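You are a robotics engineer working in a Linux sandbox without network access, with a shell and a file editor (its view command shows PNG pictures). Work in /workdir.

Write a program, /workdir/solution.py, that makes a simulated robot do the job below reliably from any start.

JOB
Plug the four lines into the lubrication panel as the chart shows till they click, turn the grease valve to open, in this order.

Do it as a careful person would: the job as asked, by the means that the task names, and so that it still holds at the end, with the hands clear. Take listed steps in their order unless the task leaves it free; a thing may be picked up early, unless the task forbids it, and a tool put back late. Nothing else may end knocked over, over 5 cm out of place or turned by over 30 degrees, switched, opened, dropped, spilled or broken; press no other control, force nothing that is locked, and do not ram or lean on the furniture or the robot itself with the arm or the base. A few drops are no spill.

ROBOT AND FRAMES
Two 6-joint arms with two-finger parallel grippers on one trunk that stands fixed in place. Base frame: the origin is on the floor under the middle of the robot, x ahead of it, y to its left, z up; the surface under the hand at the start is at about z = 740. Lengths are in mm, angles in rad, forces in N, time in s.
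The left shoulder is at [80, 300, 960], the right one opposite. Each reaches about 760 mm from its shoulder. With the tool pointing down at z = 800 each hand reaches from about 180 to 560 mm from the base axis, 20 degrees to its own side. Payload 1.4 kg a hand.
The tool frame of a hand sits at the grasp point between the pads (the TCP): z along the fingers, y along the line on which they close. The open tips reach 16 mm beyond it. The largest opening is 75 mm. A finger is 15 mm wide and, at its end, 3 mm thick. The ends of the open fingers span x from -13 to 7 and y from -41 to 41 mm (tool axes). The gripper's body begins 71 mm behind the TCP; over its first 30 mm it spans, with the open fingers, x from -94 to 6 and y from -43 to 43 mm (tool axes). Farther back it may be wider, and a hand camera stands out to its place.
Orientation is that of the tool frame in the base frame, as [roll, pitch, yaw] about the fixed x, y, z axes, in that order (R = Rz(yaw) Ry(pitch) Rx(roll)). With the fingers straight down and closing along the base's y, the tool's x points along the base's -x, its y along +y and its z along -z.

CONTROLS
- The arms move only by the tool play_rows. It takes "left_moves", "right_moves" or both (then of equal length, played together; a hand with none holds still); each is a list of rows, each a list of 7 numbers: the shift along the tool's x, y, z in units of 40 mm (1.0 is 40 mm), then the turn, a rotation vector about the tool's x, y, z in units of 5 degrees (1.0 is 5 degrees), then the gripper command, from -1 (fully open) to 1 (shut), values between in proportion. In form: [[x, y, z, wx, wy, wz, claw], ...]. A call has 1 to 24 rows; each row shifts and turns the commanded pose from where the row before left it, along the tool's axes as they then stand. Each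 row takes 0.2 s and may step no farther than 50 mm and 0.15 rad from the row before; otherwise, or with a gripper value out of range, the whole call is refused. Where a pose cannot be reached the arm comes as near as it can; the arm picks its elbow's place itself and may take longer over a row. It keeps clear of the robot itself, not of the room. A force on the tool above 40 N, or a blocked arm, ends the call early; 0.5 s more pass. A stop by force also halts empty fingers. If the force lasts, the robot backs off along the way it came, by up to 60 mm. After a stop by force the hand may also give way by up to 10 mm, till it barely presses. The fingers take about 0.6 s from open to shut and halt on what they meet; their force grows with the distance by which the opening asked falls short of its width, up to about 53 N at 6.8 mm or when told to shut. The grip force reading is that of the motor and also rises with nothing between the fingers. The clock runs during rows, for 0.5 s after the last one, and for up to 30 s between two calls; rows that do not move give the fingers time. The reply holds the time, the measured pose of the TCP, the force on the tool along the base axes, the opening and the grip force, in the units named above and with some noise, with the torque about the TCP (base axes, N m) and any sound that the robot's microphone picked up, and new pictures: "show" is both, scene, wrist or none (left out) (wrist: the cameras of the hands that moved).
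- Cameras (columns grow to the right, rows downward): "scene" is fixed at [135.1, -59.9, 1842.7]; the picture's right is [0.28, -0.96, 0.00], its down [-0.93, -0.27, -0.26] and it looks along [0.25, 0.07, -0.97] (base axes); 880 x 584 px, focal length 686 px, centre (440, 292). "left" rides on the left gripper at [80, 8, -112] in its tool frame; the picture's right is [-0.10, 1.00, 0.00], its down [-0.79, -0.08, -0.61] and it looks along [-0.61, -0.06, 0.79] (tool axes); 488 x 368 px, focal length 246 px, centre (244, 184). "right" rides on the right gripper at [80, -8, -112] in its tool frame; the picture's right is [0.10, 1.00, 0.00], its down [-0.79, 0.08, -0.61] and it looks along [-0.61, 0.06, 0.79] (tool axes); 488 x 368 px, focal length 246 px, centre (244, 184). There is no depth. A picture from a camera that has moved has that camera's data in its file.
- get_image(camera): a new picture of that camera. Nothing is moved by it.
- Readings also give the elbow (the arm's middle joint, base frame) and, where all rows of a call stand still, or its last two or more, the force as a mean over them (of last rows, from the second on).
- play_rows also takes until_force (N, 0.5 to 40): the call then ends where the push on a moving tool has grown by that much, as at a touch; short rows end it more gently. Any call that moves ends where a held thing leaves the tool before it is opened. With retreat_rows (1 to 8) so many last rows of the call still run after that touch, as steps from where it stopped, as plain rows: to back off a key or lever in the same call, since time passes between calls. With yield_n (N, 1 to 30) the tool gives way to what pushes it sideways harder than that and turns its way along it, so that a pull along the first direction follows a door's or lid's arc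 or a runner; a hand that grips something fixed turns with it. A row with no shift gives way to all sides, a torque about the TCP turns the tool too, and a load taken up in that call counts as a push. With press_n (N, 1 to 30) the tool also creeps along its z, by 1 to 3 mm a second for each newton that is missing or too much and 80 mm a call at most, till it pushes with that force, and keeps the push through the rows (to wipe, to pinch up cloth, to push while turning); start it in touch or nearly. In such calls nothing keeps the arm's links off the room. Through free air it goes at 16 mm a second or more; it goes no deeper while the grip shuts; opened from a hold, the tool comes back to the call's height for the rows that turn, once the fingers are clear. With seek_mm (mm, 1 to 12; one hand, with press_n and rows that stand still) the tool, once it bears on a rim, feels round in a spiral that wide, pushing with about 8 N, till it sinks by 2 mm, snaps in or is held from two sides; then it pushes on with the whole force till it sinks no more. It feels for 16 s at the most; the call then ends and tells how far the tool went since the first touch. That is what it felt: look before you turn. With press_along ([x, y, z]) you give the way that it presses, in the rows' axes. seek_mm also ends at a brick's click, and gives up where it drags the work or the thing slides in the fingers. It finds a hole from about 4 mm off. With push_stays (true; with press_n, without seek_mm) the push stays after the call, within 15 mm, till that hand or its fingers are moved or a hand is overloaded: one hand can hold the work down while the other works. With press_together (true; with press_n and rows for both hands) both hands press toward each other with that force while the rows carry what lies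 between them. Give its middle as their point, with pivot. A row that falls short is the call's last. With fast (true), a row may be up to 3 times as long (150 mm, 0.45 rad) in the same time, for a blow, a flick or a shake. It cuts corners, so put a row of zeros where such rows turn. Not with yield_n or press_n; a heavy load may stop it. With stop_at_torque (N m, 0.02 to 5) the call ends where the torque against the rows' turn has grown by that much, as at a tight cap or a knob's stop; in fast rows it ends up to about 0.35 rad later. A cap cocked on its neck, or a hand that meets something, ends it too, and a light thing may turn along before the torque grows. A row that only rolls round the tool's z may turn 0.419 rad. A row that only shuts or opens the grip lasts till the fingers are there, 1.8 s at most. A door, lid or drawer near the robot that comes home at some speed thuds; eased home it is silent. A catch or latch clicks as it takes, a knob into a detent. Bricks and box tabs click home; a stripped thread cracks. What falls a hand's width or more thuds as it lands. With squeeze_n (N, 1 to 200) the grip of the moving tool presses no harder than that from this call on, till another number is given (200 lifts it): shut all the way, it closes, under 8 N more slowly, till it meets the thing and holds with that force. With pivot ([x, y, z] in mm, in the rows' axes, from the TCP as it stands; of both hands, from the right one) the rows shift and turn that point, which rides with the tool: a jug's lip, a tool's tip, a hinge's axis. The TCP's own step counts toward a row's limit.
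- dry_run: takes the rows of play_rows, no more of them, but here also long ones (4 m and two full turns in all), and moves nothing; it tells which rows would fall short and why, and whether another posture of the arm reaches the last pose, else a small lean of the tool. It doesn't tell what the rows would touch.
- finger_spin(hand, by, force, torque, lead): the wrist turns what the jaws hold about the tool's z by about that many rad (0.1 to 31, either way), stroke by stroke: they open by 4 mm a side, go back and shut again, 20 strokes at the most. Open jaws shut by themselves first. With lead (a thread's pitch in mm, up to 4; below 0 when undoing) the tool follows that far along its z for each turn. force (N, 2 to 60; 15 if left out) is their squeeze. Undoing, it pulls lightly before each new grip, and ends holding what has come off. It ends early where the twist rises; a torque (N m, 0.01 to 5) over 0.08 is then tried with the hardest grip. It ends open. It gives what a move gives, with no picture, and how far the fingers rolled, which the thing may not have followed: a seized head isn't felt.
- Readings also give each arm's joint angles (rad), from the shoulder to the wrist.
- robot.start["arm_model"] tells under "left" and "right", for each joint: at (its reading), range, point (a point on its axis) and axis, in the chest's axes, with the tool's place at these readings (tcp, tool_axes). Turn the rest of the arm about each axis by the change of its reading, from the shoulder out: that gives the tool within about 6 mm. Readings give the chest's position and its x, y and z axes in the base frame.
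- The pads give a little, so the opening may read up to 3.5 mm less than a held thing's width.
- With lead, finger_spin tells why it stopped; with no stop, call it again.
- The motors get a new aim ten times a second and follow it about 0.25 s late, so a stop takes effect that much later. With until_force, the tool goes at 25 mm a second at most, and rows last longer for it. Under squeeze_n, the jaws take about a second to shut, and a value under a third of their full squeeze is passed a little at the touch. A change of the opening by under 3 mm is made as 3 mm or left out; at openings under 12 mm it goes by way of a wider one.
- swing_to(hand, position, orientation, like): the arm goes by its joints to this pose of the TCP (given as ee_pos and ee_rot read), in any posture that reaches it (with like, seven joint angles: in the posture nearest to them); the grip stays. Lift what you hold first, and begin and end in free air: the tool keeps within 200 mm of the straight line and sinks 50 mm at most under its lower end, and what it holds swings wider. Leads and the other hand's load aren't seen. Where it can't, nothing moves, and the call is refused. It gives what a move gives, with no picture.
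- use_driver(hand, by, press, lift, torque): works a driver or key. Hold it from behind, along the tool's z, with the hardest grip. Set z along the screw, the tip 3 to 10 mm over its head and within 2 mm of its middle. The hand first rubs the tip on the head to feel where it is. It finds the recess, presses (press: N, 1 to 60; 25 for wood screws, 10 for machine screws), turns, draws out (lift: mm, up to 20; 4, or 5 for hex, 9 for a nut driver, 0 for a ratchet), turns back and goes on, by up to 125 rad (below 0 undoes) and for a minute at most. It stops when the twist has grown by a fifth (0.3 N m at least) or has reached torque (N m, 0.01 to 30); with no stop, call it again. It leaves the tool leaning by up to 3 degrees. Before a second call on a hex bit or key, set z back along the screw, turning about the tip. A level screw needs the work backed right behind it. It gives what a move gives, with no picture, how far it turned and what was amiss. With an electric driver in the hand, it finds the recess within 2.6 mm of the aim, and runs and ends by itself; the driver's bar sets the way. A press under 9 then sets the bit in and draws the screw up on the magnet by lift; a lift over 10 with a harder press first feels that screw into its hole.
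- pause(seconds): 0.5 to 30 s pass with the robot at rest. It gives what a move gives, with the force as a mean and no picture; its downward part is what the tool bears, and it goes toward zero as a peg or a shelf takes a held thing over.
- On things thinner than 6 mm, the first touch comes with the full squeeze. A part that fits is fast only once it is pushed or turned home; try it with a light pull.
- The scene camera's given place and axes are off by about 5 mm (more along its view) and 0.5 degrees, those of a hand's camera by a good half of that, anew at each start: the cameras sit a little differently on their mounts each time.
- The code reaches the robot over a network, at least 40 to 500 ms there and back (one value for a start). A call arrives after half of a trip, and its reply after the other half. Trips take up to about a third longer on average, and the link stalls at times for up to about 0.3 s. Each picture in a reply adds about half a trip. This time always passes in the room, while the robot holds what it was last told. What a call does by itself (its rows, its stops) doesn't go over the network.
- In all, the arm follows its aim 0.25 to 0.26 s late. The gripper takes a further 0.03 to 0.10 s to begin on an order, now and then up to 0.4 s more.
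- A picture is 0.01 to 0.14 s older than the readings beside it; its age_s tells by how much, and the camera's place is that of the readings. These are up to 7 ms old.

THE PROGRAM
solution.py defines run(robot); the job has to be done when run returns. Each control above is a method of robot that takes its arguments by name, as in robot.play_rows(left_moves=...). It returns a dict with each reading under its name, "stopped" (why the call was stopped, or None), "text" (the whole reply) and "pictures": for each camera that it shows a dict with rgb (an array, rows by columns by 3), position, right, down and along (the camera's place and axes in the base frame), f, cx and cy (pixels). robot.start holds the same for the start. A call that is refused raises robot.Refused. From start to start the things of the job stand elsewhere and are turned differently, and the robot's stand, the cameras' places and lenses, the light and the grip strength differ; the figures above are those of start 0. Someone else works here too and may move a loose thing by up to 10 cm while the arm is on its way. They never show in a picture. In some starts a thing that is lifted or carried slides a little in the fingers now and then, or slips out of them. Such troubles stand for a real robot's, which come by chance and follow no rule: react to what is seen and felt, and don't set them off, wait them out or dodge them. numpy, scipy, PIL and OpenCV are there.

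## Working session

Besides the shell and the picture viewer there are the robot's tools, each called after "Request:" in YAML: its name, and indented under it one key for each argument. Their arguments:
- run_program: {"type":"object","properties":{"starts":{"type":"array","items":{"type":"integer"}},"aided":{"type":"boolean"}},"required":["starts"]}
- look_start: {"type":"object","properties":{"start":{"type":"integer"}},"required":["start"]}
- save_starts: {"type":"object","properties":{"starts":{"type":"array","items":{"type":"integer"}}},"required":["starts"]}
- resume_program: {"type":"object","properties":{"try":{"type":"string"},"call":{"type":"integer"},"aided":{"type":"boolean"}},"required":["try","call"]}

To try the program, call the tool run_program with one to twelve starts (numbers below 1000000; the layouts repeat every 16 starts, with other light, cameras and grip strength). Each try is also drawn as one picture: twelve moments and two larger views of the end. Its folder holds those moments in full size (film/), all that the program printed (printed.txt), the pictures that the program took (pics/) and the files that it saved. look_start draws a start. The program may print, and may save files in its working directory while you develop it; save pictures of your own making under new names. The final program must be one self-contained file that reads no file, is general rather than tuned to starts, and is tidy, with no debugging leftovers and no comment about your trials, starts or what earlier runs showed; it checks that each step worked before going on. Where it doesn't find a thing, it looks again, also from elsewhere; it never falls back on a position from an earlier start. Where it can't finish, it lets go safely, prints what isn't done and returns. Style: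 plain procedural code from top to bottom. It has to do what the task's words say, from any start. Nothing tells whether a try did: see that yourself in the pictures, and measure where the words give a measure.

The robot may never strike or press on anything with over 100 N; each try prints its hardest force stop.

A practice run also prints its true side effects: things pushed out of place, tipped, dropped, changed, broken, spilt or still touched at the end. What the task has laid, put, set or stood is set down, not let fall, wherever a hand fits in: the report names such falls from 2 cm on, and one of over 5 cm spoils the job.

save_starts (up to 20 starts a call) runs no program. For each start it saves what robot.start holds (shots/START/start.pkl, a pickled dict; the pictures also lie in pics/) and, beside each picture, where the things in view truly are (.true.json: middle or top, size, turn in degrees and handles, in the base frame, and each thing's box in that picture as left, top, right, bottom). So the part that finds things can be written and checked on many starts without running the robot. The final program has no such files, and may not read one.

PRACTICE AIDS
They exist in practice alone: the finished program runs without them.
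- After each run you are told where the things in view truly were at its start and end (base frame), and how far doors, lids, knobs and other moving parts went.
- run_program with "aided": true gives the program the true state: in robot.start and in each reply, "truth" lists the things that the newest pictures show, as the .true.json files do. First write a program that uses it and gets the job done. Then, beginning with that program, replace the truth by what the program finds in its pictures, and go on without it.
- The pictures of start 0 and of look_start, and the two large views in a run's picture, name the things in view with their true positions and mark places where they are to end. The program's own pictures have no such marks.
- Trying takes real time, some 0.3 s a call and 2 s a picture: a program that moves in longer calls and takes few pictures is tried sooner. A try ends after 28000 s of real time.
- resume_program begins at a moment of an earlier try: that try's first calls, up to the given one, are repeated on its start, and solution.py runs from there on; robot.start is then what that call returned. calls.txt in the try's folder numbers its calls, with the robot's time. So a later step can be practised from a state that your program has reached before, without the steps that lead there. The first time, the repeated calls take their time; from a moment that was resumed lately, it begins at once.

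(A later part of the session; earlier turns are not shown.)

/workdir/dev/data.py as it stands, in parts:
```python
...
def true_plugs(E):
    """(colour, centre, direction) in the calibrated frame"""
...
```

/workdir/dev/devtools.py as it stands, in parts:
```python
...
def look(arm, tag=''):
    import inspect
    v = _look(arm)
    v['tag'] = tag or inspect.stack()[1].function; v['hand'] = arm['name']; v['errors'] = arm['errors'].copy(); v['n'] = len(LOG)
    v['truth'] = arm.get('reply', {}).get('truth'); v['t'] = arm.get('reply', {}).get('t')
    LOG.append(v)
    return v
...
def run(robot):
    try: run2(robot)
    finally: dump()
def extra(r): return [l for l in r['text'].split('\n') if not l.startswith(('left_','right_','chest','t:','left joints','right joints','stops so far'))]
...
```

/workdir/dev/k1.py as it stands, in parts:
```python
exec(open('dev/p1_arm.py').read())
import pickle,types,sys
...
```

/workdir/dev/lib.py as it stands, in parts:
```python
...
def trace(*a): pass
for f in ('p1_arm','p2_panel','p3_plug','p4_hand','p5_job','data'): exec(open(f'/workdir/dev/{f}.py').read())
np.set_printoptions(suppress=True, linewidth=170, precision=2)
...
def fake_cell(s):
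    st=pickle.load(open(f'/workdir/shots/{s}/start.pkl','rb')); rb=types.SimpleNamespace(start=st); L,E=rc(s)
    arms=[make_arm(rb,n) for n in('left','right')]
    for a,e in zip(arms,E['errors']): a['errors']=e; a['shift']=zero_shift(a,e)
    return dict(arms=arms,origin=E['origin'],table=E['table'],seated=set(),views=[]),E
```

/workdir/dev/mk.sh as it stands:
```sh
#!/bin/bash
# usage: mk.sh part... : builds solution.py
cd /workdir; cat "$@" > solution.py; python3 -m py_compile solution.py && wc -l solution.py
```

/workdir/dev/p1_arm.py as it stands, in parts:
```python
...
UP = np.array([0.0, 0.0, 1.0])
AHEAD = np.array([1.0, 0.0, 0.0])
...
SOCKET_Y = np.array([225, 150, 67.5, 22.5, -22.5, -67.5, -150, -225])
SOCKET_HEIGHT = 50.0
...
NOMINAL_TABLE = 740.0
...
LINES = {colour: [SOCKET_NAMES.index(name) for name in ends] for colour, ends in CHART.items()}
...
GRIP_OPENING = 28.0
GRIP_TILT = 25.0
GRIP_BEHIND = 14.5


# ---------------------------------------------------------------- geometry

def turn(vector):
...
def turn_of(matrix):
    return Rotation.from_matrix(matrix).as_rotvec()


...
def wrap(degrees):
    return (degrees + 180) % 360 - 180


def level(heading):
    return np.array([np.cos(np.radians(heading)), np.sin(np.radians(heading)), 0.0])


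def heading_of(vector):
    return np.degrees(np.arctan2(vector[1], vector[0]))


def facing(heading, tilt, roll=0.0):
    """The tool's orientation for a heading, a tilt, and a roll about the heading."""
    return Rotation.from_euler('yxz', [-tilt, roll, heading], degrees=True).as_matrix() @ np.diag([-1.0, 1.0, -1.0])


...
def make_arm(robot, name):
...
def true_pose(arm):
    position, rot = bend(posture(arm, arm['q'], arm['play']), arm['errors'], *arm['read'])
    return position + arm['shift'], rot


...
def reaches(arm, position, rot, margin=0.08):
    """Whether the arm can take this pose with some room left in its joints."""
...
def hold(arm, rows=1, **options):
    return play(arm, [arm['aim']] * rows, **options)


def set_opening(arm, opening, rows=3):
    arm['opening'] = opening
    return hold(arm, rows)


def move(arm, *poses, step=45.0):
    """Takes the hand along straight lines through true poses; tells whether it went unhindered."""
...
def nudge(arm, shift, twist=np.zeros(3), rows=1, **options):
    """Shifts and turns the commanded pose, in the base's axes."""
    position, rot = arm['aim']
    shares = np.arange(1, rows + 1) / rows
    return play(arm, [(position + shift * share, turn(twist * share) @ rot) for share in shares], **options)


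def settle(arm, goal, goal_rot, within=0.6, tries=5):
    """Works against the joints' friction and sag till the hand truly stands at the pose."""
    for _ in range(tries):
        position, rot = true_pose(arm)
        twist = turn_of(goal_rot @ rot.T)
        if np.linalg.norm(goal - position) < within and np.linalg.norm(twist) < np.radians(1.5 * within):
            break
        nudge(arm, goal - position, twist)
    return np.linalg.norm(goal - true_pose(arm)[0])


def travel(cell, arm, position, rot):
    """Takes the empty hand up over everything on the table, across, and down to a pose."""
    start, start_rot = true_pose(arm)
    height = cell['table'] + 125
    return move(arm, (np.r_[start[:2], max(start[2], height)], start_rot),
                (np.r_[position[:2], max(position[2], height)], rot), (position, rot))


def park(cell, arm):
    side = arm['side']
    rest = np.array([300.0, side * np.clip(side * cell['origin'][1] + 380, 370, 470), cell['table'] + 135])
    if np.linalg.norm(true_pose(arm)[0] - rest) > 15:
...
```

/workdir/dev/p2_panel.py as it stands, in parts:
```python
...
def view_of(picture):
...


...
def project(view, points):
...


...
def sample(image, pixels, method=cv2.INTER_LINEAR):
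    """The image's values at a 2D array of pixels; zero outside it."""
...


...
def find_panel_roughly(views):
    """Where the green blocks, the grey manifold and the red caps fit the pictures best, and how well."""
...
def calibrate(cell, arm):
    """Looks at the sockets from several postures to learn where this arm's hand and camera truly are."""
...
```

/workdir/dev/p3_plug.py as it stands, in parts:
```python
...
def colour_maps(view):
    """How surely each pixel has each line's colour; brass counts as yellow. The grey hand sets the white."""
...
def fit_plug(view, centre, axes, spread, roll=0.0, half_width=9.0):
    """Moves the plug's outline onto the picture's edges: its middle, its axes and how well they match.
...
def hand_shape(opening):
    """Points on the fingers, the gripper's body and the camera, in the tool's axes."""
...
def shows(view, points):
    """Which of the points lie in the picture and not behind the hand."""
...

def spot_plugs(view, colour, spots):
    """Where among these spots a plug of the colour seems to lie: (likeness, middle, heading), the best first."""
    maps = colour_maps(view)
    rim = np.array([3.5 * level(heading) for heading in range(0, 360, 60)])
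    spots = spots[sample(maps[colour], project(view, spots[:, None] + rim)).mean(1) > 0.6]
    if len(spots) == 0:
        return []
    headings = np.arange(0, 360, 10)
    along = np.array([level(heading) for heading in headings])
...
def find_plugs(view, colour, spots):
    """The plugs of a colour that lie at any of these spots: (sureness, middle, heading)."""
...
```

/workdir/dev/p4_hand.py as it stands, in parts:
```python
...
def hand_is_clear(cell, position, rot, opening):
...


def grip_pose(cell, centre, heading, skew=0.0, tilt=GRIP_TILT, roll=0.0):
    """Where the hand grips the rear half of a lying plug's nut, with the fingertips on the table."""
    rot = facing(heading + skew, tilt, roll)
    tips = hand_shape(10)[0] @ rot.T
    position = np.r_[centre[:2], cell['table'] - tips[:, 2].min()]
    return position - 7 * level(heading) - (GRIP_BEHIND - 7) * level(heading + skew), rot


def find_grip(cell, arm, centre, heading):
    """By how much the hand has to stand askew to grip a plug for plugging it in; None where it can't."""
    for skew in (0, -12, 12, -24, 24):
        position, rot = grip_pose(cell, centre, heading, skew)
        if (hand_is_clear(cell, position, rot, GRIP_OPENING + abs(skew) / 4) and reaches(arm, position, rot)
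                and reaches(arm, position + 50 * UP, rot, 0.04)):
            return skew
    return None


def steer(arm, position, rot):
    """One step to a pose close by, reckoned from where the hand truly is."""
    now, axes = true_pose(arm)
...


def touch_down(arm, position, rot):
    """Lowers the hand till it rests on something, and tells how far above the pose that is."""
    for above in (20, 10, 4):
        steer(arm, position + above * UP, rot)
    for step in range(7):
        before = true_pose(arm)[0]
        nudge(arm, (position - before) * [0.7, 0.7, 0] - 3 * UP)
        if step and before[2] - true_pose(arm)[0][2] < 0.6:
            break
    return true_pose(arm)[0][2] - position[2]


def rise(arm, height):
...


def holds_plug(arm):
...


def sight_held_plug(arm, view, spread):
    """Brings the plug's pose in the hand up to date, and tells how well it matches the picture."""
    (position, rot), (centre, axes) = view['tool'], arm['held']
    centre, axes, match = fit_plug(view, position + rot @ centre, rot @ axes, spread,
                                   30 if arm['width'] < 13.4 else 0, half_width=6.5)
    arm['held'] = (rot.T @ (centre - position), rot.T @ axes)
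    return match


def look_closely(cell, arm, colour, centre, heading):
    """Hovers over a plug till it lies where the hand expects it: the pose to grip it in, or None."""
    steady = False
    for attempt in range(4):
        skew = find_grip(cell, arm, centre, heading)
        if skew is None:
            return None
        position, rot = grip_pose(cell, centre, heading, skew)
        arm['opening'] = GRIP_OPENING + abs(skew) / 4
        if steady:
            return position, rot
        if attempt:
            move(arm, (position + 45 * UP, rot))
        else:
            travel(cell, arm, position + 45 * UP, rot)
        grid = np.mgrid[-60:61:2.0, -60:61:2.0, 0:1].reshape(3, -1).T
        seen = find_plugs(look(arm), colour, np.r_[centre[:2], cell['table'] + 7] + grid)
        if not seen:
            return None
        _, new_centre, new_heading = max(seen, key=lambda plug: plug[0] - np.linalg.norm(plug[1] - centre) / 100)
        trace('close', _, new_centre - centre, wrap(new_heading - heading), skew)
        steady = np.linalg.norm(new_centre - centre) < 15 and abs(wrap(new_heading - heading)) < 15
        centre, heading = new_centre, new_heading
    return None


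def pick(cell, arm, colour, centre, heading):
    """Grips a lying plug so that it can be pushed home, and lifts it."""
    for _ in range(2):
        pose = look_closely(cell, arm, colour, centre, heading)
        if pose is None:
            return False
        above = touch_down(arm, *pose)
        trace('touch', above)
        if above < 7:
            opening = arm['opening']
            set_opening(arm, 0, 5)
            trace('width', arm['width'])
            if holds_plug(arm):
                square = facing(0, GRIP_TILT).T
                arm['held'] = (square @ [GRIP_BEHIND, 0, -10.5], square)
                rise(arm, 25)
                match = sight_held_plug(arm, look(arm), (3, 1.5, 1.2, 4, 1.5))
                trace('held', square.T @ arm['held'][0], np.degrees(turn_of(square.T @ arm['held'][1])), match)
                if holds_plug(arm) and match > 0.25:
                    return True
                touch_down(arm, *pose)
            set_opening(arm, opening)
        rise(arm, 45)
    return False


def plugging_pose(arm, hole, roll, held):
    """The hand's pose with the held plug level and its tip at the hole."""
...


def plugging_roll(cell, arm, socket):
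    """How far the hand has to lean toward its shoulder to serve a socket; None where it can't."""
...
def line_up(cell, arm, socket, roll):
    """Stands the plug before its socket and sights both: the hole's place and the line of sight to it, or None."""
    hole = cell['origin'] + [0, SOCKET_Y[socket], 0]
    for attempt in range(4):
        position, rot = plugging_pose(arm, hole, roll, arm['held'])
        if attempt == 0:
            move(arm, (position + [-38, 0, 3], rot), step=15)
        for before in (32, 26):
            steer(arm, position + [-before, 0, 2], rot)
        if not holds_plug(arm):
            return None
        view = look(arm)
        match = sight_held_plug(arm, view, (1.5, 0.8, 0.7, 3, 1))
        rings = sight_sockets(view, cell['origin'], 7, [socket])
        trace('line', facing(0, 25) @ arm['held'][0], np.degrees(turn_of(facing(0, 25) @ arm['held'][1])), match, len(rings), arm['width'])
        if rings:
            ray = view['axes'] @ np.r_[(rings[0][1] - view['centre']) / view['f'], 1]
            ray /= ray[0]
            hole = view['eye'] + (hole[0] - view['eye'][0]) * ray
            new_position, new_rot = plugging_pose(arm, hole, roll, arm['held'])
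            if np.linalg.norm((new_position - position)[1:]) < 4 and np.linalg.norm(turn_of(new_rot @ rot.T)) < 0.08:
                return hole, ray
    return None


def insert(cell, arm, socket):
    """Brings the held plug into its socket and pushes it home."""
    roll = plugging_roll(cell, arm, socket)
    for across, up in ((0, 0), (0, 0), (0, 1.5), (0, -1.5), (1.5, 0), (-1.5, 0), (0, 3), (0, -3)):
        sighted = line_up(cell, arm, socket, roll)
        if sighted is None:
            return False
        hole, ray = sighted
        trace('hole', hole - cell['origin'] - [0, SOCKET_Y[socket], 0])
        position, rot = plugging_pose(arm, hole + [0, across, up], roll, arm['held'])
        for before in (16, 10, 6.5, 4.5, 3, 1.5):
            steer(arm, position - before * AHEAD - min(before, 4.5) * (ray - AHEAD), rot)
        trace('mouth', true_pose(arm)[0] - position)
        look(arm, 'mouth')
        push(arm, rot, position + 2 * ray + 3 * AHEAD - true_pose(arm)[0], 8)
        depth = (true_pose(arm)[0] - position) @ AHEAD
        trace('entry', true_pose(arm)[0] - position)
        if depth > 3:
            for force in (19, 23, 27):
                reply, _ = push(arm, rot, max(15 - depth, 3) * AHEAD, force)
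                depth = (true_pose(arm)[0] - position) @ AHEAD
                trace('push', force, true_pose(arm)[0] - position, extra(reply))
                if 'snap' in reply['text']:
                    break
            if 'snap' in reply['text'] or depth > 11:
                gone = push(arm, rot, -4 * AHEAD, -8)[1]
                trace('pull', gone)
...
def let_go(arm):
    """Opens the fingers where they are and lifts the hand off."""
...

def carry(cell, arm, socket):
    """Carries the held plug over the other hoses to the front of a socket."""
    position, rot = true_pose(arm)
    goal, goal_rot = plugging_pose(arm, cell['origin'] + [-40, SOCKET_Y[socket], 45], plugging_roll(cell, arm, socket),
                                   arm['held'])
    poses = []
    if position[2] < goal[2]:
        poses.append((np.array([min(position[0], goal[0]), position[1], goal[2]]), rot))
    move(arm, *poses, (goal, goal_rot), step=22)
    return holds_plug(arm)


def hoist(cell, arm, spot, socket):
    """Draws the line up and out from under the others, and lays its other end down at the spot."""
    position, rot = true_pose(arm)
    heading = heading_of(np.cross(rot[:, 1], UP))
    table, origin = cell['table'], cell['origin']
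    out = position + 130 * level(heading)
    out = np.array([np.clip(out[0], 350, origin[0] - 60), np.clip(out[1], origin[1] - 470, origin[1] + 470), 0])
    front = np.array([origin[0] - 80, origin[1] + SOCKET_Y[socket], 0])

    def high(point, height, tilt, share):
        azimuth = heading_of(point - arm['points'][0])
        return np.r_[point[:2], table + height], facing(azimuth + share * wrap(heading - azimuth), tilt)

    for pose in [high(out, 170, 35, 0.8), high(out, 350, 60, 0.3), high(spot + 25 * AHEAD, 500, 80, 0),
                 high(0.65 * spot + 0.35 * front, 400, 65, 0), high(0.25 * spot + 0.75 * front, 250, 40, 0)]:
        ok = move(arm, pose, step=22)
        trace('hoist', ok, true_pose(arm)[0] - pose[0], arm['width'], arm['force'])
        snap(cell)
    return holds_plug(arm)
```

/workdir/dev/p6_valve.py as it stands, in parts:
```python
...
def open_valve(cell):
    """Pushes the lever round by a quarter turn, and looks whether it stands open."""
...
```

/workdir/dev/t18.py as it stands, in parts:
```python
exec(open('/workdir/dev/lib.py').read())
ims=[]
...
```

```bash
cd /workdir
python3 - <<'E'
p='dev/p1_arm.py'; s=open(p).read()
a=s.index('def settle('); b=s.index('def travel(')
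s=s[:a]+s[b:]
s=s.replace('''def set_opening(arm, opening, rows=3):
    arm['opening'] = opening
    return hold(arm, rows)
''','''def set_opening(arm, opening, rows=3, **options):
    arm['opening'] = opening
    return hold(arm, rows, **options)
''')
s=s.replace("GRIP_BEHIND = 14.5\n","GRIP_BEHIND = 14.5\nHOSE_OPENING = 15.0\nHOSE_SQUEEZE = 18.0\nFULL_SQUEEZE = 200.0\n")
open(p,'w').write(s)

p='dev/p4_hand.py'; s=open(p).read()
a=s.index('def grip_pose('); b=s.index('def find_grip(')
s=s[:a]+'''def table_pose(cell, spot, heading, tilt=GRIP_TILT, roll=0.0):
    """The hand's pose with its fingertips on the table at a spot."""
    rot = facing(heading, tilt, roll)
    tips = hand_shape(10)[0] @ rot.T
    return np.r_[spot[:2] - tips.mean(0)[:2], cell['table'] - tips[:, 2].min()], rot


def grip_pose(cell, centre, heading, skew=0.0):
    """Where the hand grips the rear half of a lying plug's nut."""
    return table_pose(cell, centre - 7 * level(heading), heading + skew)


'''+s[b:]
s=s.replace('''    for step in range(7):
        before = true_pose(arm)[0]
        nudge(arm, (position - before) * [0.7, 0.7, 0] - 3 * UP)
        if step and before[2] - true_pose(arm)[0][2] < 0.6:
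            break
    return true_pose(arm)[0][2] - position[2]
''','''    heights = [true_pose(arm)[0][2] - position[2]]
    for _ in range(8):
        nudge(arm, (position - true_pose(arm)[0]) * [0.7, 0.7, 0] - 3 * UP)
        heights.append(true_pose(arm)[0][2] - position[2])
        steps = 1 if heights[-1] < 2.5 else 2
        if len(heights) > steps + 1 and heights[-1 - steps] - heights[-1] < 0.6 * steps:
            break
    return heights[-1]
''')
s=s.replace('''    """Brings the plug's pose in the hand up to date, and tells how well it matches the picture."""
    (position, rot), (centre, axes) = view['tool'], arm['held']
    centre, axes, match = fit_plug(view, position + rot @ centre, rot @ axes, spread,
''','''    """Brings the plug's place in the hand up to date, and tells how well it matches the picture."""
    (position, rot), (centre, axes) = view['tool'], arm['held']
    centre, axes, match = fit_plug(view, position + rot @ centre, rot @ axes, (*spread, 0.01, 0.01),
''')
s=s.replace("""            set_opening(arm, 0, 5)
            trace('width'""","""            set_opening(arm, 0, 5, squeeze_n=FULL_SQUEEZE)
            trace('width'""")
s=s.replace("""                match = sight_held_plug(arm, look(arm), (3, 1.5, 1.2, 4, 1.5))
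                trace('held', square.T @ arm['held'][0], np.degrees(turn_of(square.T @ arm['held'][1])), match)
                if holds_plug(arm) and match > 0.25:
""","""                match = sight_held_plug(arm, look(arm), (3, 1.5, 1.2))
                trace('held', square.T @ arm['held'][0], match)
                if holds_plug(arm) and match > 0.25 and (square.T @ arm['held'][0])[2] > -14:
""")
s=s.replace("steer(arm, position + [-before, 0, 2], rot)","steer(arm, position - before * AHEAD, rot)")
s=s.replace("sight_held_plug(arm, view, (1.5, 0.8, 0.7, 3, 1))","sight_held_plug(arm, view, (2, 1, 0.8))")
s=s.replace("trace('line', facing(0, 25) @ arm['held'][0], np.degrees(turn_of(facing(0, 25) @ arm['held'][1])), match","trace('line', facing(0, 25) @ arm['held'][0], match")
s=s.replace("for force in (19, 23, 27):","for force in (22, 26, 29):")
s=s.replace("((0, 0), (0, 0), (0, 1.5), (0, -1.5), (1.5, 0), (-1.5, 0), (0, 3), (0, -3))","((0, 0), (0, 0), (0, 1.5), (0, -1.5), (1.5, 0), (-1.5, 0))")
a=s.index('def carry(')
s=s[:a]+'''def carry(cell, arm, socket):
    """Carries the held plug over the other hoses to the front of a socket."""
    position, rot = true_pose(arm)
    goal, goal_rot = plugging_pose(arm, cell['origin'] + [-40, SOCKET_Y[socket], 45], plugging_roll(cell, arm, socket),
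                                   arm['held'])
    poses = []
    if position[2] < goal[2]:
        poses.append((np.array([min(position[0], goal[0]), position[1], goal[2]]), rot))
    move(arm, *poses, (goal, goal_rot), step=22)
    return holds_plug(arm)


def hoist(cell, arm, socket):
    """Draws the line up and out from under the others, and lays its other end down on the arm's own side."""
    position, rot = true_pose(arm)
    heading = heading_of(np.cross(rot[:, 1], UP))
    table, origin = cell['table'], cell['origin']
    out = position + 130 * level(heading)
    out = np.array([np.clip(out[0], 350, origin[0] - 60), np.clip(out[1], origin[1] - 470, origin[1] + 470), 0])
    spot = origin + [-90, arm['side'] * 370, 0]
    front = origin + [-80, SOCKET_Y[socket], 0]
    for point, height, tilt, share in ((out, 170, 35, 0.8), (out, 350, 60, 0.3), (spot + 25 * AHEAD, 500, 80, 0),
                                       (0.65 * spot + 0.35 * front, 400, 65, 0),
                                       (0.25 * spot + 0.75 * front, 250, 40, 0)):
        azimuth = heading_of(point - arm['points'][0])
        ok = move(arm, (np.r_[point[:2], table + height], facing(azimuth + share * wrap(heading - azimuth), tilt)), step=22)
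        if not ok: trace('hoist', height, true_pose(arm)[0] - np.r_[point[:2], table + height], arm['width'], arm['force'], extra(arm['reply']))
        if not holds_plug(arm):
            return False
    return True


def lay_down(cell, arm, position, rot, lift):
    """Carries what the hand holds to a pose on the table, and lets go of it there."""
    start, start_rot = true_pose(arm)
    height = max(start[2], position[2] + lift)
    move(arm, (np.r_[start[:2], height], start_rot), (np.r_[position[:2], height], rot), (position + 25 * UP, rot),
         step=20)
    touch_down(arm, position, rot)
    set_opening(arm, arm['width'] + 12)
    rise(arm, 45)


'''
open(p,'w').write(s)
E
cat > dev/p5_job.py <<'E'
# ---------------------------------------------------------------- the lines on the table

def survey(cell, arm, attempt):
    """Looks over the arm's side of the table, from other places at each attempt."""
    origin, side = cell['origin'], arm['side']
    for other in cell['arms']:
        if other is not arm:
            park(cell, other)
    grid = origin + np.mgrid[-260:120:2.5, -300:560:2.5, 0:1].reshape(3, -1).T * [1, side, 0] - (SOCKET_HEIGHT - 7) * UP
    cell['grid'] = grid[(grid[:, 0] < origin[0] - 4) | (np.abs(grid[:, 1] - origin[1]) > 285)]
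    cell['views'] = []
    arm['opening'] = 0
    for out in ((110, 330), (20, 200, 380), (-80, 90, 270))[attempt % 3]:
        y = side * max(side * origin[1] + out, -20)
        travel(cell, arm, np.array([max(origin[0] - 140, 290), y, cell['table'] + 135]), facing(0, -12))
        cell['views'].append(look(arm))


def coloured(cell, colours, points):
    """How surely the last views show any of the colours at these points."""
    total, weights = 0.0, 1e-9
    for view in cell['views']:
        weight = shows(view, points) * (200 / np.linalg.norm(points - view['eye'], axis=-1)) ** 6
        shown = np.max([sample(colour_maps(view)[colour], project(view, points)) for colour in colours], 0)
        total, weights = total + weight * shown, weights + weight
    return total / weights


def patches(spots, headings, alongs, acrosses):
    """For each spot, points that lie so far along its heading and so far across it."""
    along = level(np.asarray(headings)).T[:, None]
    a, b = (part.reshape(-1, 1) for part in np.meshgrid(alongs, acrosses))
    return np.asarray(spots)[:, None] + a * along + b * np.cross(UP, along)


def seated_ends(cell, colour):
    return [socket for socket in LINES[colour] if socket in cell['seated']]


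def loose_plug(cell, arm, colour):
    """The line's loose plug that lies farthest out on the arm's side, as (middle, heading); None if none shows."""
    seen, plugs = [], []
    for view in cell['views']:
        seen += find_plugs(view, colour, cell['grid'][np.linalg.norm(cell['grid'] - view['eye'], axis=1) < 420])
    for sureness, centre, heading in sorted(seen, key=lambda plug: -plug[0]):
        if all(np.linalg.norm(centre - other) > 45 for other, _ in plugs) and (not plugs or sureness > 1.55):
            plugs.append((centre, heading))
            trace('seen', colour, float(sureness), (centre - cell['origin'])[:2], heading)
    return max(plugs[:2 - len(seated_ends(cell, colour))], key=lambda plug: arm['side'] * plug[0][1], default=None)


def can_pick(cell, arm, colour, plug):
    """Whether the hand can get at the plug, and no other hose lies where the fingers go."""
    if plug is None or find_grip(cell, arm, *plug) is None:
        return False
    beside = patches([plug[0] - 3 * UP], [plug[1]], (-14, -9, -4, 1), (-17, -14.5, -12, 12, 14.5, 17))
    trace('crowd', float(coloured(cell, [other for other in LINES if other != colour], beside).mean()))
    return coloured(cell, [other for other in LINES if other != colour], beside).mean() < 0.12


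def resting_pose(cell, arm, colour, near, behind, flip=0, tilt=GRIP_TILT):
    """The hand's pose that lays a plug, held from so far behind, where it can be gripped well; None if there is none."""
    origin, side = cell['origin'], arm['side']
    if seated_ends(cell, colour):
        places = np.array(list(itertools.product(range(-160, -69, 15), range(200, 321, 30), (20, 45, 70))), float)
        costs = np.abs(places[:, 2] - 45) / 3
    else:
        places = np.array(list(itertools.product(range(-175, -54, 15), range(330, 451, 30), (65, 85, 100))), float)
        costs = np.abs(places[:, 2] - 85) / 2 + np.maximum(side * (near[1] - origin[1]) - places[:, 1], 0) / 2
    centres = origin + places * [1, side, 0] - (SOCKET_HEIGHT - 4) * UP
    headings = side * places[:, 2]
    around = patches(centres, headings, range(-50, 31, 8), range(-24, 25, 3))
    costs += 500 * coloured(cell, [other for other in LINES if other != colour], around).mean(1)
    costs += np.linalg.norm(centres - near, axis=1) / 8
    for k in np.argsort(costs)[:40]:
        position, rot = table_pose(cell, centres[k] - behind * level(headings[k]), headings[k] + flip, tilt)
        if (position[0] > origin[0] - 225 and hand_is_clear(cell, position, rot, GRIP_OPENING)
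                and reaches(arm, position, rot) and find_grip(cell, arm, centres[k], headings[k]) == 0):
            trace('rest', places[k], float(costs[k]))
            return position, rot
    return None


def hose_runs(cell, colour, spots):
    """Where among these spots the line's hose runs with room for the fingers: (likeness, spot, heading)."""
    spots = spots[coloured(cell, [colour], spots[:, None])[:, 0] > 0.7]
    if len(spots) == 0:
        return []
    headings = np.arange(0, 180, 6.0)
    all_spots, all_headings = np.repeat(spots, len(headings), 0), np.tile(headings, len(spots))
    core = coloured(cell, [colour], patches(all_spots, all_headings, (-12, -6, 0, 6, 12), (-1.5, 1.5))).mean(1)
    beside = coloured(cell, LINES, patches(all_spots, all_headings, (-7, 0, 7), (-11, -8.5, -6, 6, 8.5, 11))).mean(1)
    likeness, runs = core - 2 * beside, []
    while likeness.max() > 0.6:
        k = likeness.argmax()
        runs.append((likeness[k], all_spots[k], all_headings[k]))
        likeness[np.linalg.norm(all_spots - all_spots[k], axis=1) < 8] = 0
    return runs


def hose_lean(cell, arm, spot, heading):
    """The tilt and roll with which the hand gets its fingers round a hose; None where it can't."""
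    for roll, tilt in itertools.product((0, -12, 12, -20, 20, -28, 28), (5, 15, 25)):
        position, rot = table_pose(cell, spot, heading, tilt, roll)
        if (hand_is_clear(cell, position, rot, 0) and hand_is_clear(cell, position + 9 * UP, rot, HOSE_OPENING)
                and reaches(arm, position, rot) and reaches(arm, position + 50 * UP, rot, 0.04)):
            return tilt, roll
    return None


def grip_hose(cell, arm, colour, spot, heading):
    """Takes a closer look at a run of hose, and grips it gently."""
    arm['opening'] = HOSE_OPENING
    position, rot = table_pose(cell, spot, heading, *hose_lean(cell, arm, spot, heading))
    travel(cell, arm, position - 45 * rot[:, 2], rot)
    runs = hose_runs(dict(views=[look(arm)]), colour, patches([spot], [heading], (-5, 0, 5), np.arange(-14, 14, 0.5))[0])
    trace('runs', [(round(float(run[0]), 2), (run[1] - spot).round(1), wrap(2 * (run[2] - heading)) / 2) for run in runs])
    if not runs:
        return False
    _, spot, seen_heading = max(runs, key=lambda run: run[0] - np.linalg.norm(run[1] - spot) / 50)
    heading += wrap(2 * (seen_heading - heading)) / 2
    lean = hose_lean(cell, arm, spot, heading)
    if lean is None:
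        return False
    position, rot = table_pose(cell, spot, heading, *lean)
    move(arm, (position - 30 * rot[:, 2], rot))
    above = touch_down(arm, position, rot)
    set_opening(arm, 0, 6, squeeze_n=HOSE_SQUEEZE)
    trace('hose', lean, above, arm['width'])
    if 2.5 < arm['width'] < 9:
        return True
    set_opening(arm, HOSE_OPENING)
    rise(arm, 45)
    return False


def shift_line(cell, arm, colour, plug):
    """Takes the line by its hose, near the plug if that shows, and lays that end where it can be gripped."""
    origin, side = cell['origin'], arm['side']
    near = origin + [-120, side * 450, -SOCKET_HEIGHT] if plug is None else plug[0]
    choices = []
    for likeness, spot, heading in hose_runs(cell, colour, cell['grid'] - 3 * UP):
        distance = np.linalg.norm(near - spot)
        if distance > 34 and all(np.linalg.norm(origin + [0, SOCKET_Y[socket], 0] - spot) > 150
                                 for socket in seated_ends(cell, colour)):
            heading += 180 * (level(heading) @ (near - spot) < 0)
            cost = distance + 60 * (1 - likeness) + 100 * sum(np.linalg.norm(spot - tried) < 20 for tried in cell['tried'])
            choices += [(cost + flip / 4, spot, heading, flip) for flip in (0, 180)]
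    for _, spot, heading, flip in sorted(choices, key=lambda choice: choice[0])[:60]:
        lean = hose_lean(cell, arm, spot, heading + flip)
        behind = min(np.linalg.norm(near - spot), 160)
        rest = lean and resting_pose(cell, arm, colour, spot + behind * level(heading), behind, flip, lean[0])
        if rest:
            trace('shift', colour, (spot - origin)[:2], heading, flip, lean, behind)
            cell['tried'].append(spot)
            if not grip_hose(cell, arm, colour, spot, heading + flip):
                return False
            rise(arm, 15)
            lay_down(cell, arm, *rest, behind + 10)
            return True
    return False


E
cat > dev/p7_run.py <<'E'
# ---------------------------------------------------------------- the job

def arm_for(cell, colour):
    """The arm on the side of the line's bearing."""
    return cell['arms'][0 if SOCKET_Y[LINES[colour][1]] > 0 else 1]


def clear_the_way(cell, colour):
    """Draws a line's plug out beyond the loop that is about to be laid on its side."""
    arm = arm_for(cell, colour)
    for attempt in range(4):
        survey(cell, arm, attempt)
        plug = loose_plug(cell, arm, colour)
        if can_pick(cell, arm, colour, plug) and arm['side'] * (plug[0][1] - cell['origin'][1]) > 235:
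            return
        if plug is not None or attempt:
            shift_line(cell, arm, colour, plug)


def plug_in(cell, colour, socket):
    """Finds a loose plug of the line and pushes it home in the socket."""
    arm, failures = arm_for(cell, colour), 0
    for attempt in range(9):
        survey(cell, arm, attempt)
        plug = loose_plug(cell, arm, colour)
        if plug is None and not failures:
            failures += 1
        elif failures > 1 or not can_pick(cell, arm, colour, plug):
            failures = 0 if shift_line(cell, arm, colour, plug) else 1
        elif not pick(cell, arm, colour, *plug):
            failures += 1
        elif ((seated_ends(cell, colour) or hoist(cell, arm, socket)) and carry(cell, arm, socket)
              and insert(cell, arm, socket)):
            let_go(arm)
            cell['seated'].add(socket)
            return True
        elif holds_plug(arm):
            rest = resting_pose(cell, arm, colour, plug[0], 7) or grip_pose(cell, *plug)
            lay_down(cell, arm, *rest, 90)
    return False


def do_job(cell):
    """Returns what is left undone."""
    order = sorted(LINES, key=lambda colour: abs(SOCKET_Y[LINES[colour][1]]))
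    for n, colour in enumerate(order):
        for later in order[n + 1:]:
            if arm_for(cell, later) is arm_for(cell, colour):
                trace('== clear', later)
                clear_the_way(cell, later)
        for socket in LINES[colour]:
            trace('== plug', colour, socket, arm_for(cell, colour)['reply']['t'])
            if not plug_in(cell, colour, socket):
                break
    for arm in cell['arms']:
        survey(cell, arm, 0)
        park(cell, arm)
    if len(cell['seated']) == 8:
        print('valve', open_valve(cell))
    print(sorted(cell['seated']))


E
cat > dev/e13.py <<'E'
def run2(robot):
    st=robot.start
    cell=dict(arms=[make_arm(robot,'left'),make_arm(robot,'right')],seated=set(),tried=[])
    o,s=find_panel_roughly([view_of(st['pictures']['scene'])])
    cell['origin']=cell['rough_origin']=o; cell['table']=NOMINAL_TABLE
    for arm in cell['arms']: calibrate(cell,arm)
    o=cell['origin']; META.update(origin=o,table=cell['table'],errors=[a['errors'] for a in cell['arms']])
    do_job(cell)
E
python3 - <<'E'
p='/workdir/dev/p1_arm.py'; s=open(p).read()
s=s.replace("np.sin(np.radians(heading)), 0.0])","np.sin(np.radians(heading)), 0.0 * heading])")
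open(p,'w').write(s)
p='/workdir/dev/lib.py'; s=open(p).read()
s=s.replace("'p5_job',","'p5_job','p6_valve','p7_run',").replace("seated=set(),","seated=set(),tried=[],")
open(p,'w').write(s)
E
cat > dev/t19.py <<'E'
exec(open('/workdir/dev/lib.py').read())
def trace(*a):
    if a[0] in('shift','rest'): print('   ',*[('%.2f'%x if isinstance(x,float) else x) for x in a])
def grip_hose(*a): return False
for s in range(16):
    cell,E=fake_cell(s); o=cell['origin']; L,_=rc(s)
    cell['views']=[v for v in L if v['tag']=='survey']
    for colour in LINES:
        arm=arm_for(cell,colour); side=arm['side']
        grid = o + np.mgrid[-260:120:2.5, -300:560:2.5, 0:1].reshape(3, -1).T * [1, side, 0] - (SOCKET_HEIGHT - 7) * UP
        cell['grid'] = grid[(grid[:, 0] < o[0] - 4) | (np.abs(grid[:, 1] - o[1]) > 285)]
        T=[(c,heading_of(d)) for col,c,d in true_plugs(E) if col==colour]
        plug=max(T,key=lambda p:side*p[0][1])
        if not can_pick(cell,arm,colour,plug):
            print(s,colour,(plug[0]-o).round(),round(plug[1]),find_grip(cell,arm,*plug)); t=time.time(); cell['tried']=[]
            shift_line(cell,arm,colour,plug); print('    %.1fs'%(time.time()-t))
E
python3 dev/t19.py
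```

```text
0 blue [ -21. -164.  -43.] -88 None
    rest [-100.  330.   85.] 23.11
    shift blue [ -22.5 -127.5] 276.00 0 (5, 12) 36.65
    0.5s
1 red [-19. 153. -43.] 85 None
    rest [-85. 360.  85.] 27.33
    shift red [-32.5  55. ] 84.00 0 (5, 0) 98.97
    0.6s
1 green [-204. -184.  -43.] -90 None
    rest [-175.  330.   85.] 18.61
    shift green [-205.  -147.5] 270.00 180 (5, 0) 36.64
    0.6s
2 red [-14. 120. -43.] 90 None
    rest [-55. 330.  85.] 26.89
    shift red [-12.5  82.5] 84.00 0 (15, -28) 37.65
    0.7s
2 yellow [-18. 236. -43.] 88 None
    rest [-55. 330.  85.] 12.74
    shift yellow [-20. 195.] 84.00 0 (5, -12) 41.16
    1.0s
3 yellow [-17. 147. -43.] 88 None
    rest [-100.  330.   85.] 23.55
    shift yellow [-57.5 302.5] 264.00 0 (5, 0) 160
    1.2s
4 red [-27. 283. -43.] 92 None
    rest [-70. 330.  85.] 8.12
    shift red [-25. 245.] 90.00 0 (5, -12) 38.17
    0.9s
4 blue [  -5. -301.  -43.] -75 None
    rest [-55. 330.  85.] 7.18
    shift blue [ -12.5 -267.5] 282.00 0 (5, 12) 34.46
    0.4s
5 red [ -9. 160. -43.] 90 None
    rest [-85. 330.  85.] 24.02
    shift red [-15. 125.] 78.00 0 (15, -12) 35.64
    1.0s
6 yellow [70. 91. 18.] 15 None
    rest [-70. 330.  85.] 19.53
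    shift yellow [-27.5 335. ] 264.00 0 (5, 0) 160
    2.0s
7 blue [ -11. -138.  -43.] -83 None
    rest [-100.  330.   85.] 26.67
    shift blue [-17.5 -92.5] 282.00 0 (15, 12) 46.06
    0.4s
7 green [ -22. -218.  -43.] -60 None
    rest [-100.  330.   85.] 17.20
    shift green [ -42.5 -180. ] 300.00 0 (15, 0) 43.28
    0.4s
8 red [-134.  181.  -43.] 92 -12
    rest [-145.  330.   85.] 18.88
    shift red [-127.5   77.5] 102.00 180 (5, 0) 103.75
    0.9s
8 blue [-113. -186.  -43.] -73 0
    rest [-145.  330.   85.] 18.36
    shift blue [-127.5 -145. ] 288.00 0 (5, 0) 43.59
    0.6s
9 red [ -9. 160. -43.] 83 None
    rest [-55. 330.  85.] 22.23
    shift red [-17.5 100. ] 78.00 0 (15, -12) 60.67
    0.6s
10 green [-177. -227.  -43.] -85 24
    rest [-130.  330.   85.] 14.07
    shift green [-180.  -182.5] 276.00 0 (5, -20) 44.70
    0.7s
12 red [-15. 158. -43.] 97 None
    rest [-130.  330.   85.] 26.60
    shift red [-12.5  87.5] 84.00 0 (15, -28) 70.61
    0.8s
12 green [ -81. -210.  -43.] -85 0
    rest [-115.  330.   85.] 15.58
    shift green [ -90.  -167.5] 282.00 0 (5, 0) 43.55
    0.2s
13 red [-18. 256. -43.] 85 None
    rest [-55. 330.  85.] 10.81
    shift red [-20. 215.] 78.00 0 (5, -12) 41.16
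    0.6s
13 blue [ -95. -198.  -43.] -85 0
    rest [-55. 330.  85.] 17.25
    shift blue [-100. -160.] 276.00 0 (5, 0) 38.44
    0.5s
13 yellow [-140.  167.  -43.] 97 -24
    rest [-160.  330.   85.] 20.65
    shift yellow [-135.   122.5] 90.00 180 (5, 0) 44.88
    1.5s
15 red [ -7. 308. -43.] 92 None
    rest [-100.  330.   85.] 14.11
    shift red [-12.5 127.5] 84.00 0 (15, -28) 160
    0.9s
15 blue [ -96. -127.  -43.] -90 24
    rest [-100.  330.   85.] 25.41
    shift blue [-95. -60.] 264.00 180 (5, 0) 67.07
    0.6s
15 yellow [-25. 161. -43.] 83 None
    rest [-100.  330.   85.] 23.12
    shift yellow [-35.  112.5] 78.00 0 (5, 0) 49.61
    1.0s
```

```bash
cd /workdir; python3 - <<'E'
p='dev/p5_job.py'; s=open(p).read()
a=s.index('def coloured('); b=s.index('def seated_ends(')
moved=s[a:b]; s=s[:a]+s[b:]
moved=moved.replace("def coloured(cell, colours, points):\n    \"\"\"How surely the last views","def coloured(views, colours, points):\n    \"\"\"How surely the views").replace("cell['views']","views")
a=s.index('def can_pick('); b=s.index('def resting_pose(')
s=s[:a]+s[b:]
s=s.replace("coloured(cell, [other for other in LINES if other != colour], around)","coloured(cell['views'], set(LINES) - {colour}, around)")
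s=s.replace("def hose_runs(cell, colour, spots)","def hose_runs(views, colour, spots)").replace("coloured(cell, ","coloured(views, ")
s=s.replace("hose_runs(dict(views=[look(arm)]), ","hose_runs([look(arm)], ").replace("hose_runs(cell, colour","hose_runs(cell['views'], colour")
s=s.replace("(-12, -6, 0, 6, 12), (-1.5, 1.5)","(-20, -12, -4, 4, 12, 20), (-1.5, 1.5)").replace("while likeness.max() > 0.6","while likeness.max() > 0.65")
open(p,'w').write(s)
p='dev/p3_plug.py'; s=open(p).read()
s=s.replace("def spot_plugs(",moved+"def spot_plugs(")
open(p,'w').write(s)
p='dev/p4_hand.py'; s=open(p).read()
a=s.index('def look_closely('); b=s.index('def pick(')
s=s[:a]+'''def look_closely(cell, arm, colour, centre, heading):
    """Hovers over a plug till it lies where the hand expects it, with room for the fingers: the grip's pose, or None."""
    steady = False
    for attempt in range(4):
        skew = find_grip(cell, arm, centre, heading)
        if skew is None:
            return None
        position, rot = grip_pose(cell, centre, heading, skew)
        arm['opening'] = GRIP_OPENING + abs(skew) / 4
        if steady:
            return position, rot
        if attempt:
            move(arm, (position + 45 * UP, rot))
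        else:
            travel(cell, arm, position + 45 * UP, rot)
        view = look(arm)
        grid = np.mgrid[-60:61:2.0, -60:61:2.0, 0:1].reshape(3, -1).T
        seen = find_plugs(view, colour, np.r_[centre[:2], cell['table'] + 7] + grid)
        if not seen:
            return None
        _, new_centre, new_heading = max(seen, key=lambda plug: plug[0] - np.linalg.norm(plug[1] - centre) / 100)
        steady = np.linalg.norm(new_centre - centre) < 15 and abs(wrap(new_heading - heading)) < 15
        beside = patches([new_centre - 3 * UP], [new_heading], (-16, -11, -6, -1), (-17, -14.5, -12, 12, 14.5, 17))
        trace('close', float(_), (new_centre - centre)[:2], wrap(new_heading - heading), skew, 'crowd', coloured([view], LINES, beside).mean())
        if steady and coloured([view], LINES, beside).mean() > 0.12:
            return None
        centre, heading = new_centre, new_heading
    return None


'''+s[b:]
open(p,'w').write(s)
p='dev/p7_run.py'; s=open(p).read()
s=s.replace("if can_pick(cell, arm, colour, plug) and arm['side'] * (plug[0][1] - cell['origin'][1]) > 235:","if plug and find_grip(cell, arm, *plug) is not None and arm['side'] * (plug[0][1] - cell['origin'][1]) > 235:")
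s=s.replace("if plug is not None or attempt:","if plug or attempt:")
a=s.index("    arm, failures ="); b=s.index("        elif ((seated_ends")
s=s[:a]+'''    arm, missed, awkward = arm_for(cell, colour), 0, []
    for attempt in range(9):
        survey(cell, arm, missed)
        plug = loose_plug(cell, arm, colour)
        if plug is None:
            missed += 1
            if missed > 1:
                shift_line(cell, arm, colour, None)
        elif find_grip(cell, arm, *plug) is None or any(np.linalg.norm(plug[0] - spot) < 15 for spot in awkward):
            missed += not shift_line(cell, arm, colour, plug)
            awkward = []
        elif not pick(cell, arm, colour, *plug):
            awkward.append(plug[0])
'''+s[b:]
open(p,'w').write(s)
E
sed -i 's/if not can_pick(cell,arm,colour,plug):/if find_grip(cell,arm,*plug) is None and colour=="yellow":/' dev/t19.py; python3 dev/t19.py; dev/mk.sh dev/p[1-7]_*.py dev/devtools.py dev/e13.py
```

```text
2 yellow [-18. 236. -43.] 88 None
    rest [-55. 330.  85.] 12.74
    shift yellow [-20. 195.] 84.00 0 (5, -12) 41.16
    1.3s
3 yellow [-17. 147. -43.] 88 None
    rest [-100.  330.   85.] 27.87
    shift yellow [-32.5 -42.5] 90.00 180 (25, 0) 160
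    1.2s
6 yellow [70. 91. 18.] 15 None
    rest [-85. 330.  85.] 33.76
    shift yellow [ -90. -100.] 90.00 180 (25, 0) 160
    1.9s
15 yellow [-25. 161. -43.] 83 None
    rest [-100.  330.   85.] 23.14
    shift yellow [-37.5 100. ] 78.00 0 (5, 0) 62.34
    1.1s
1218 solution.py
```

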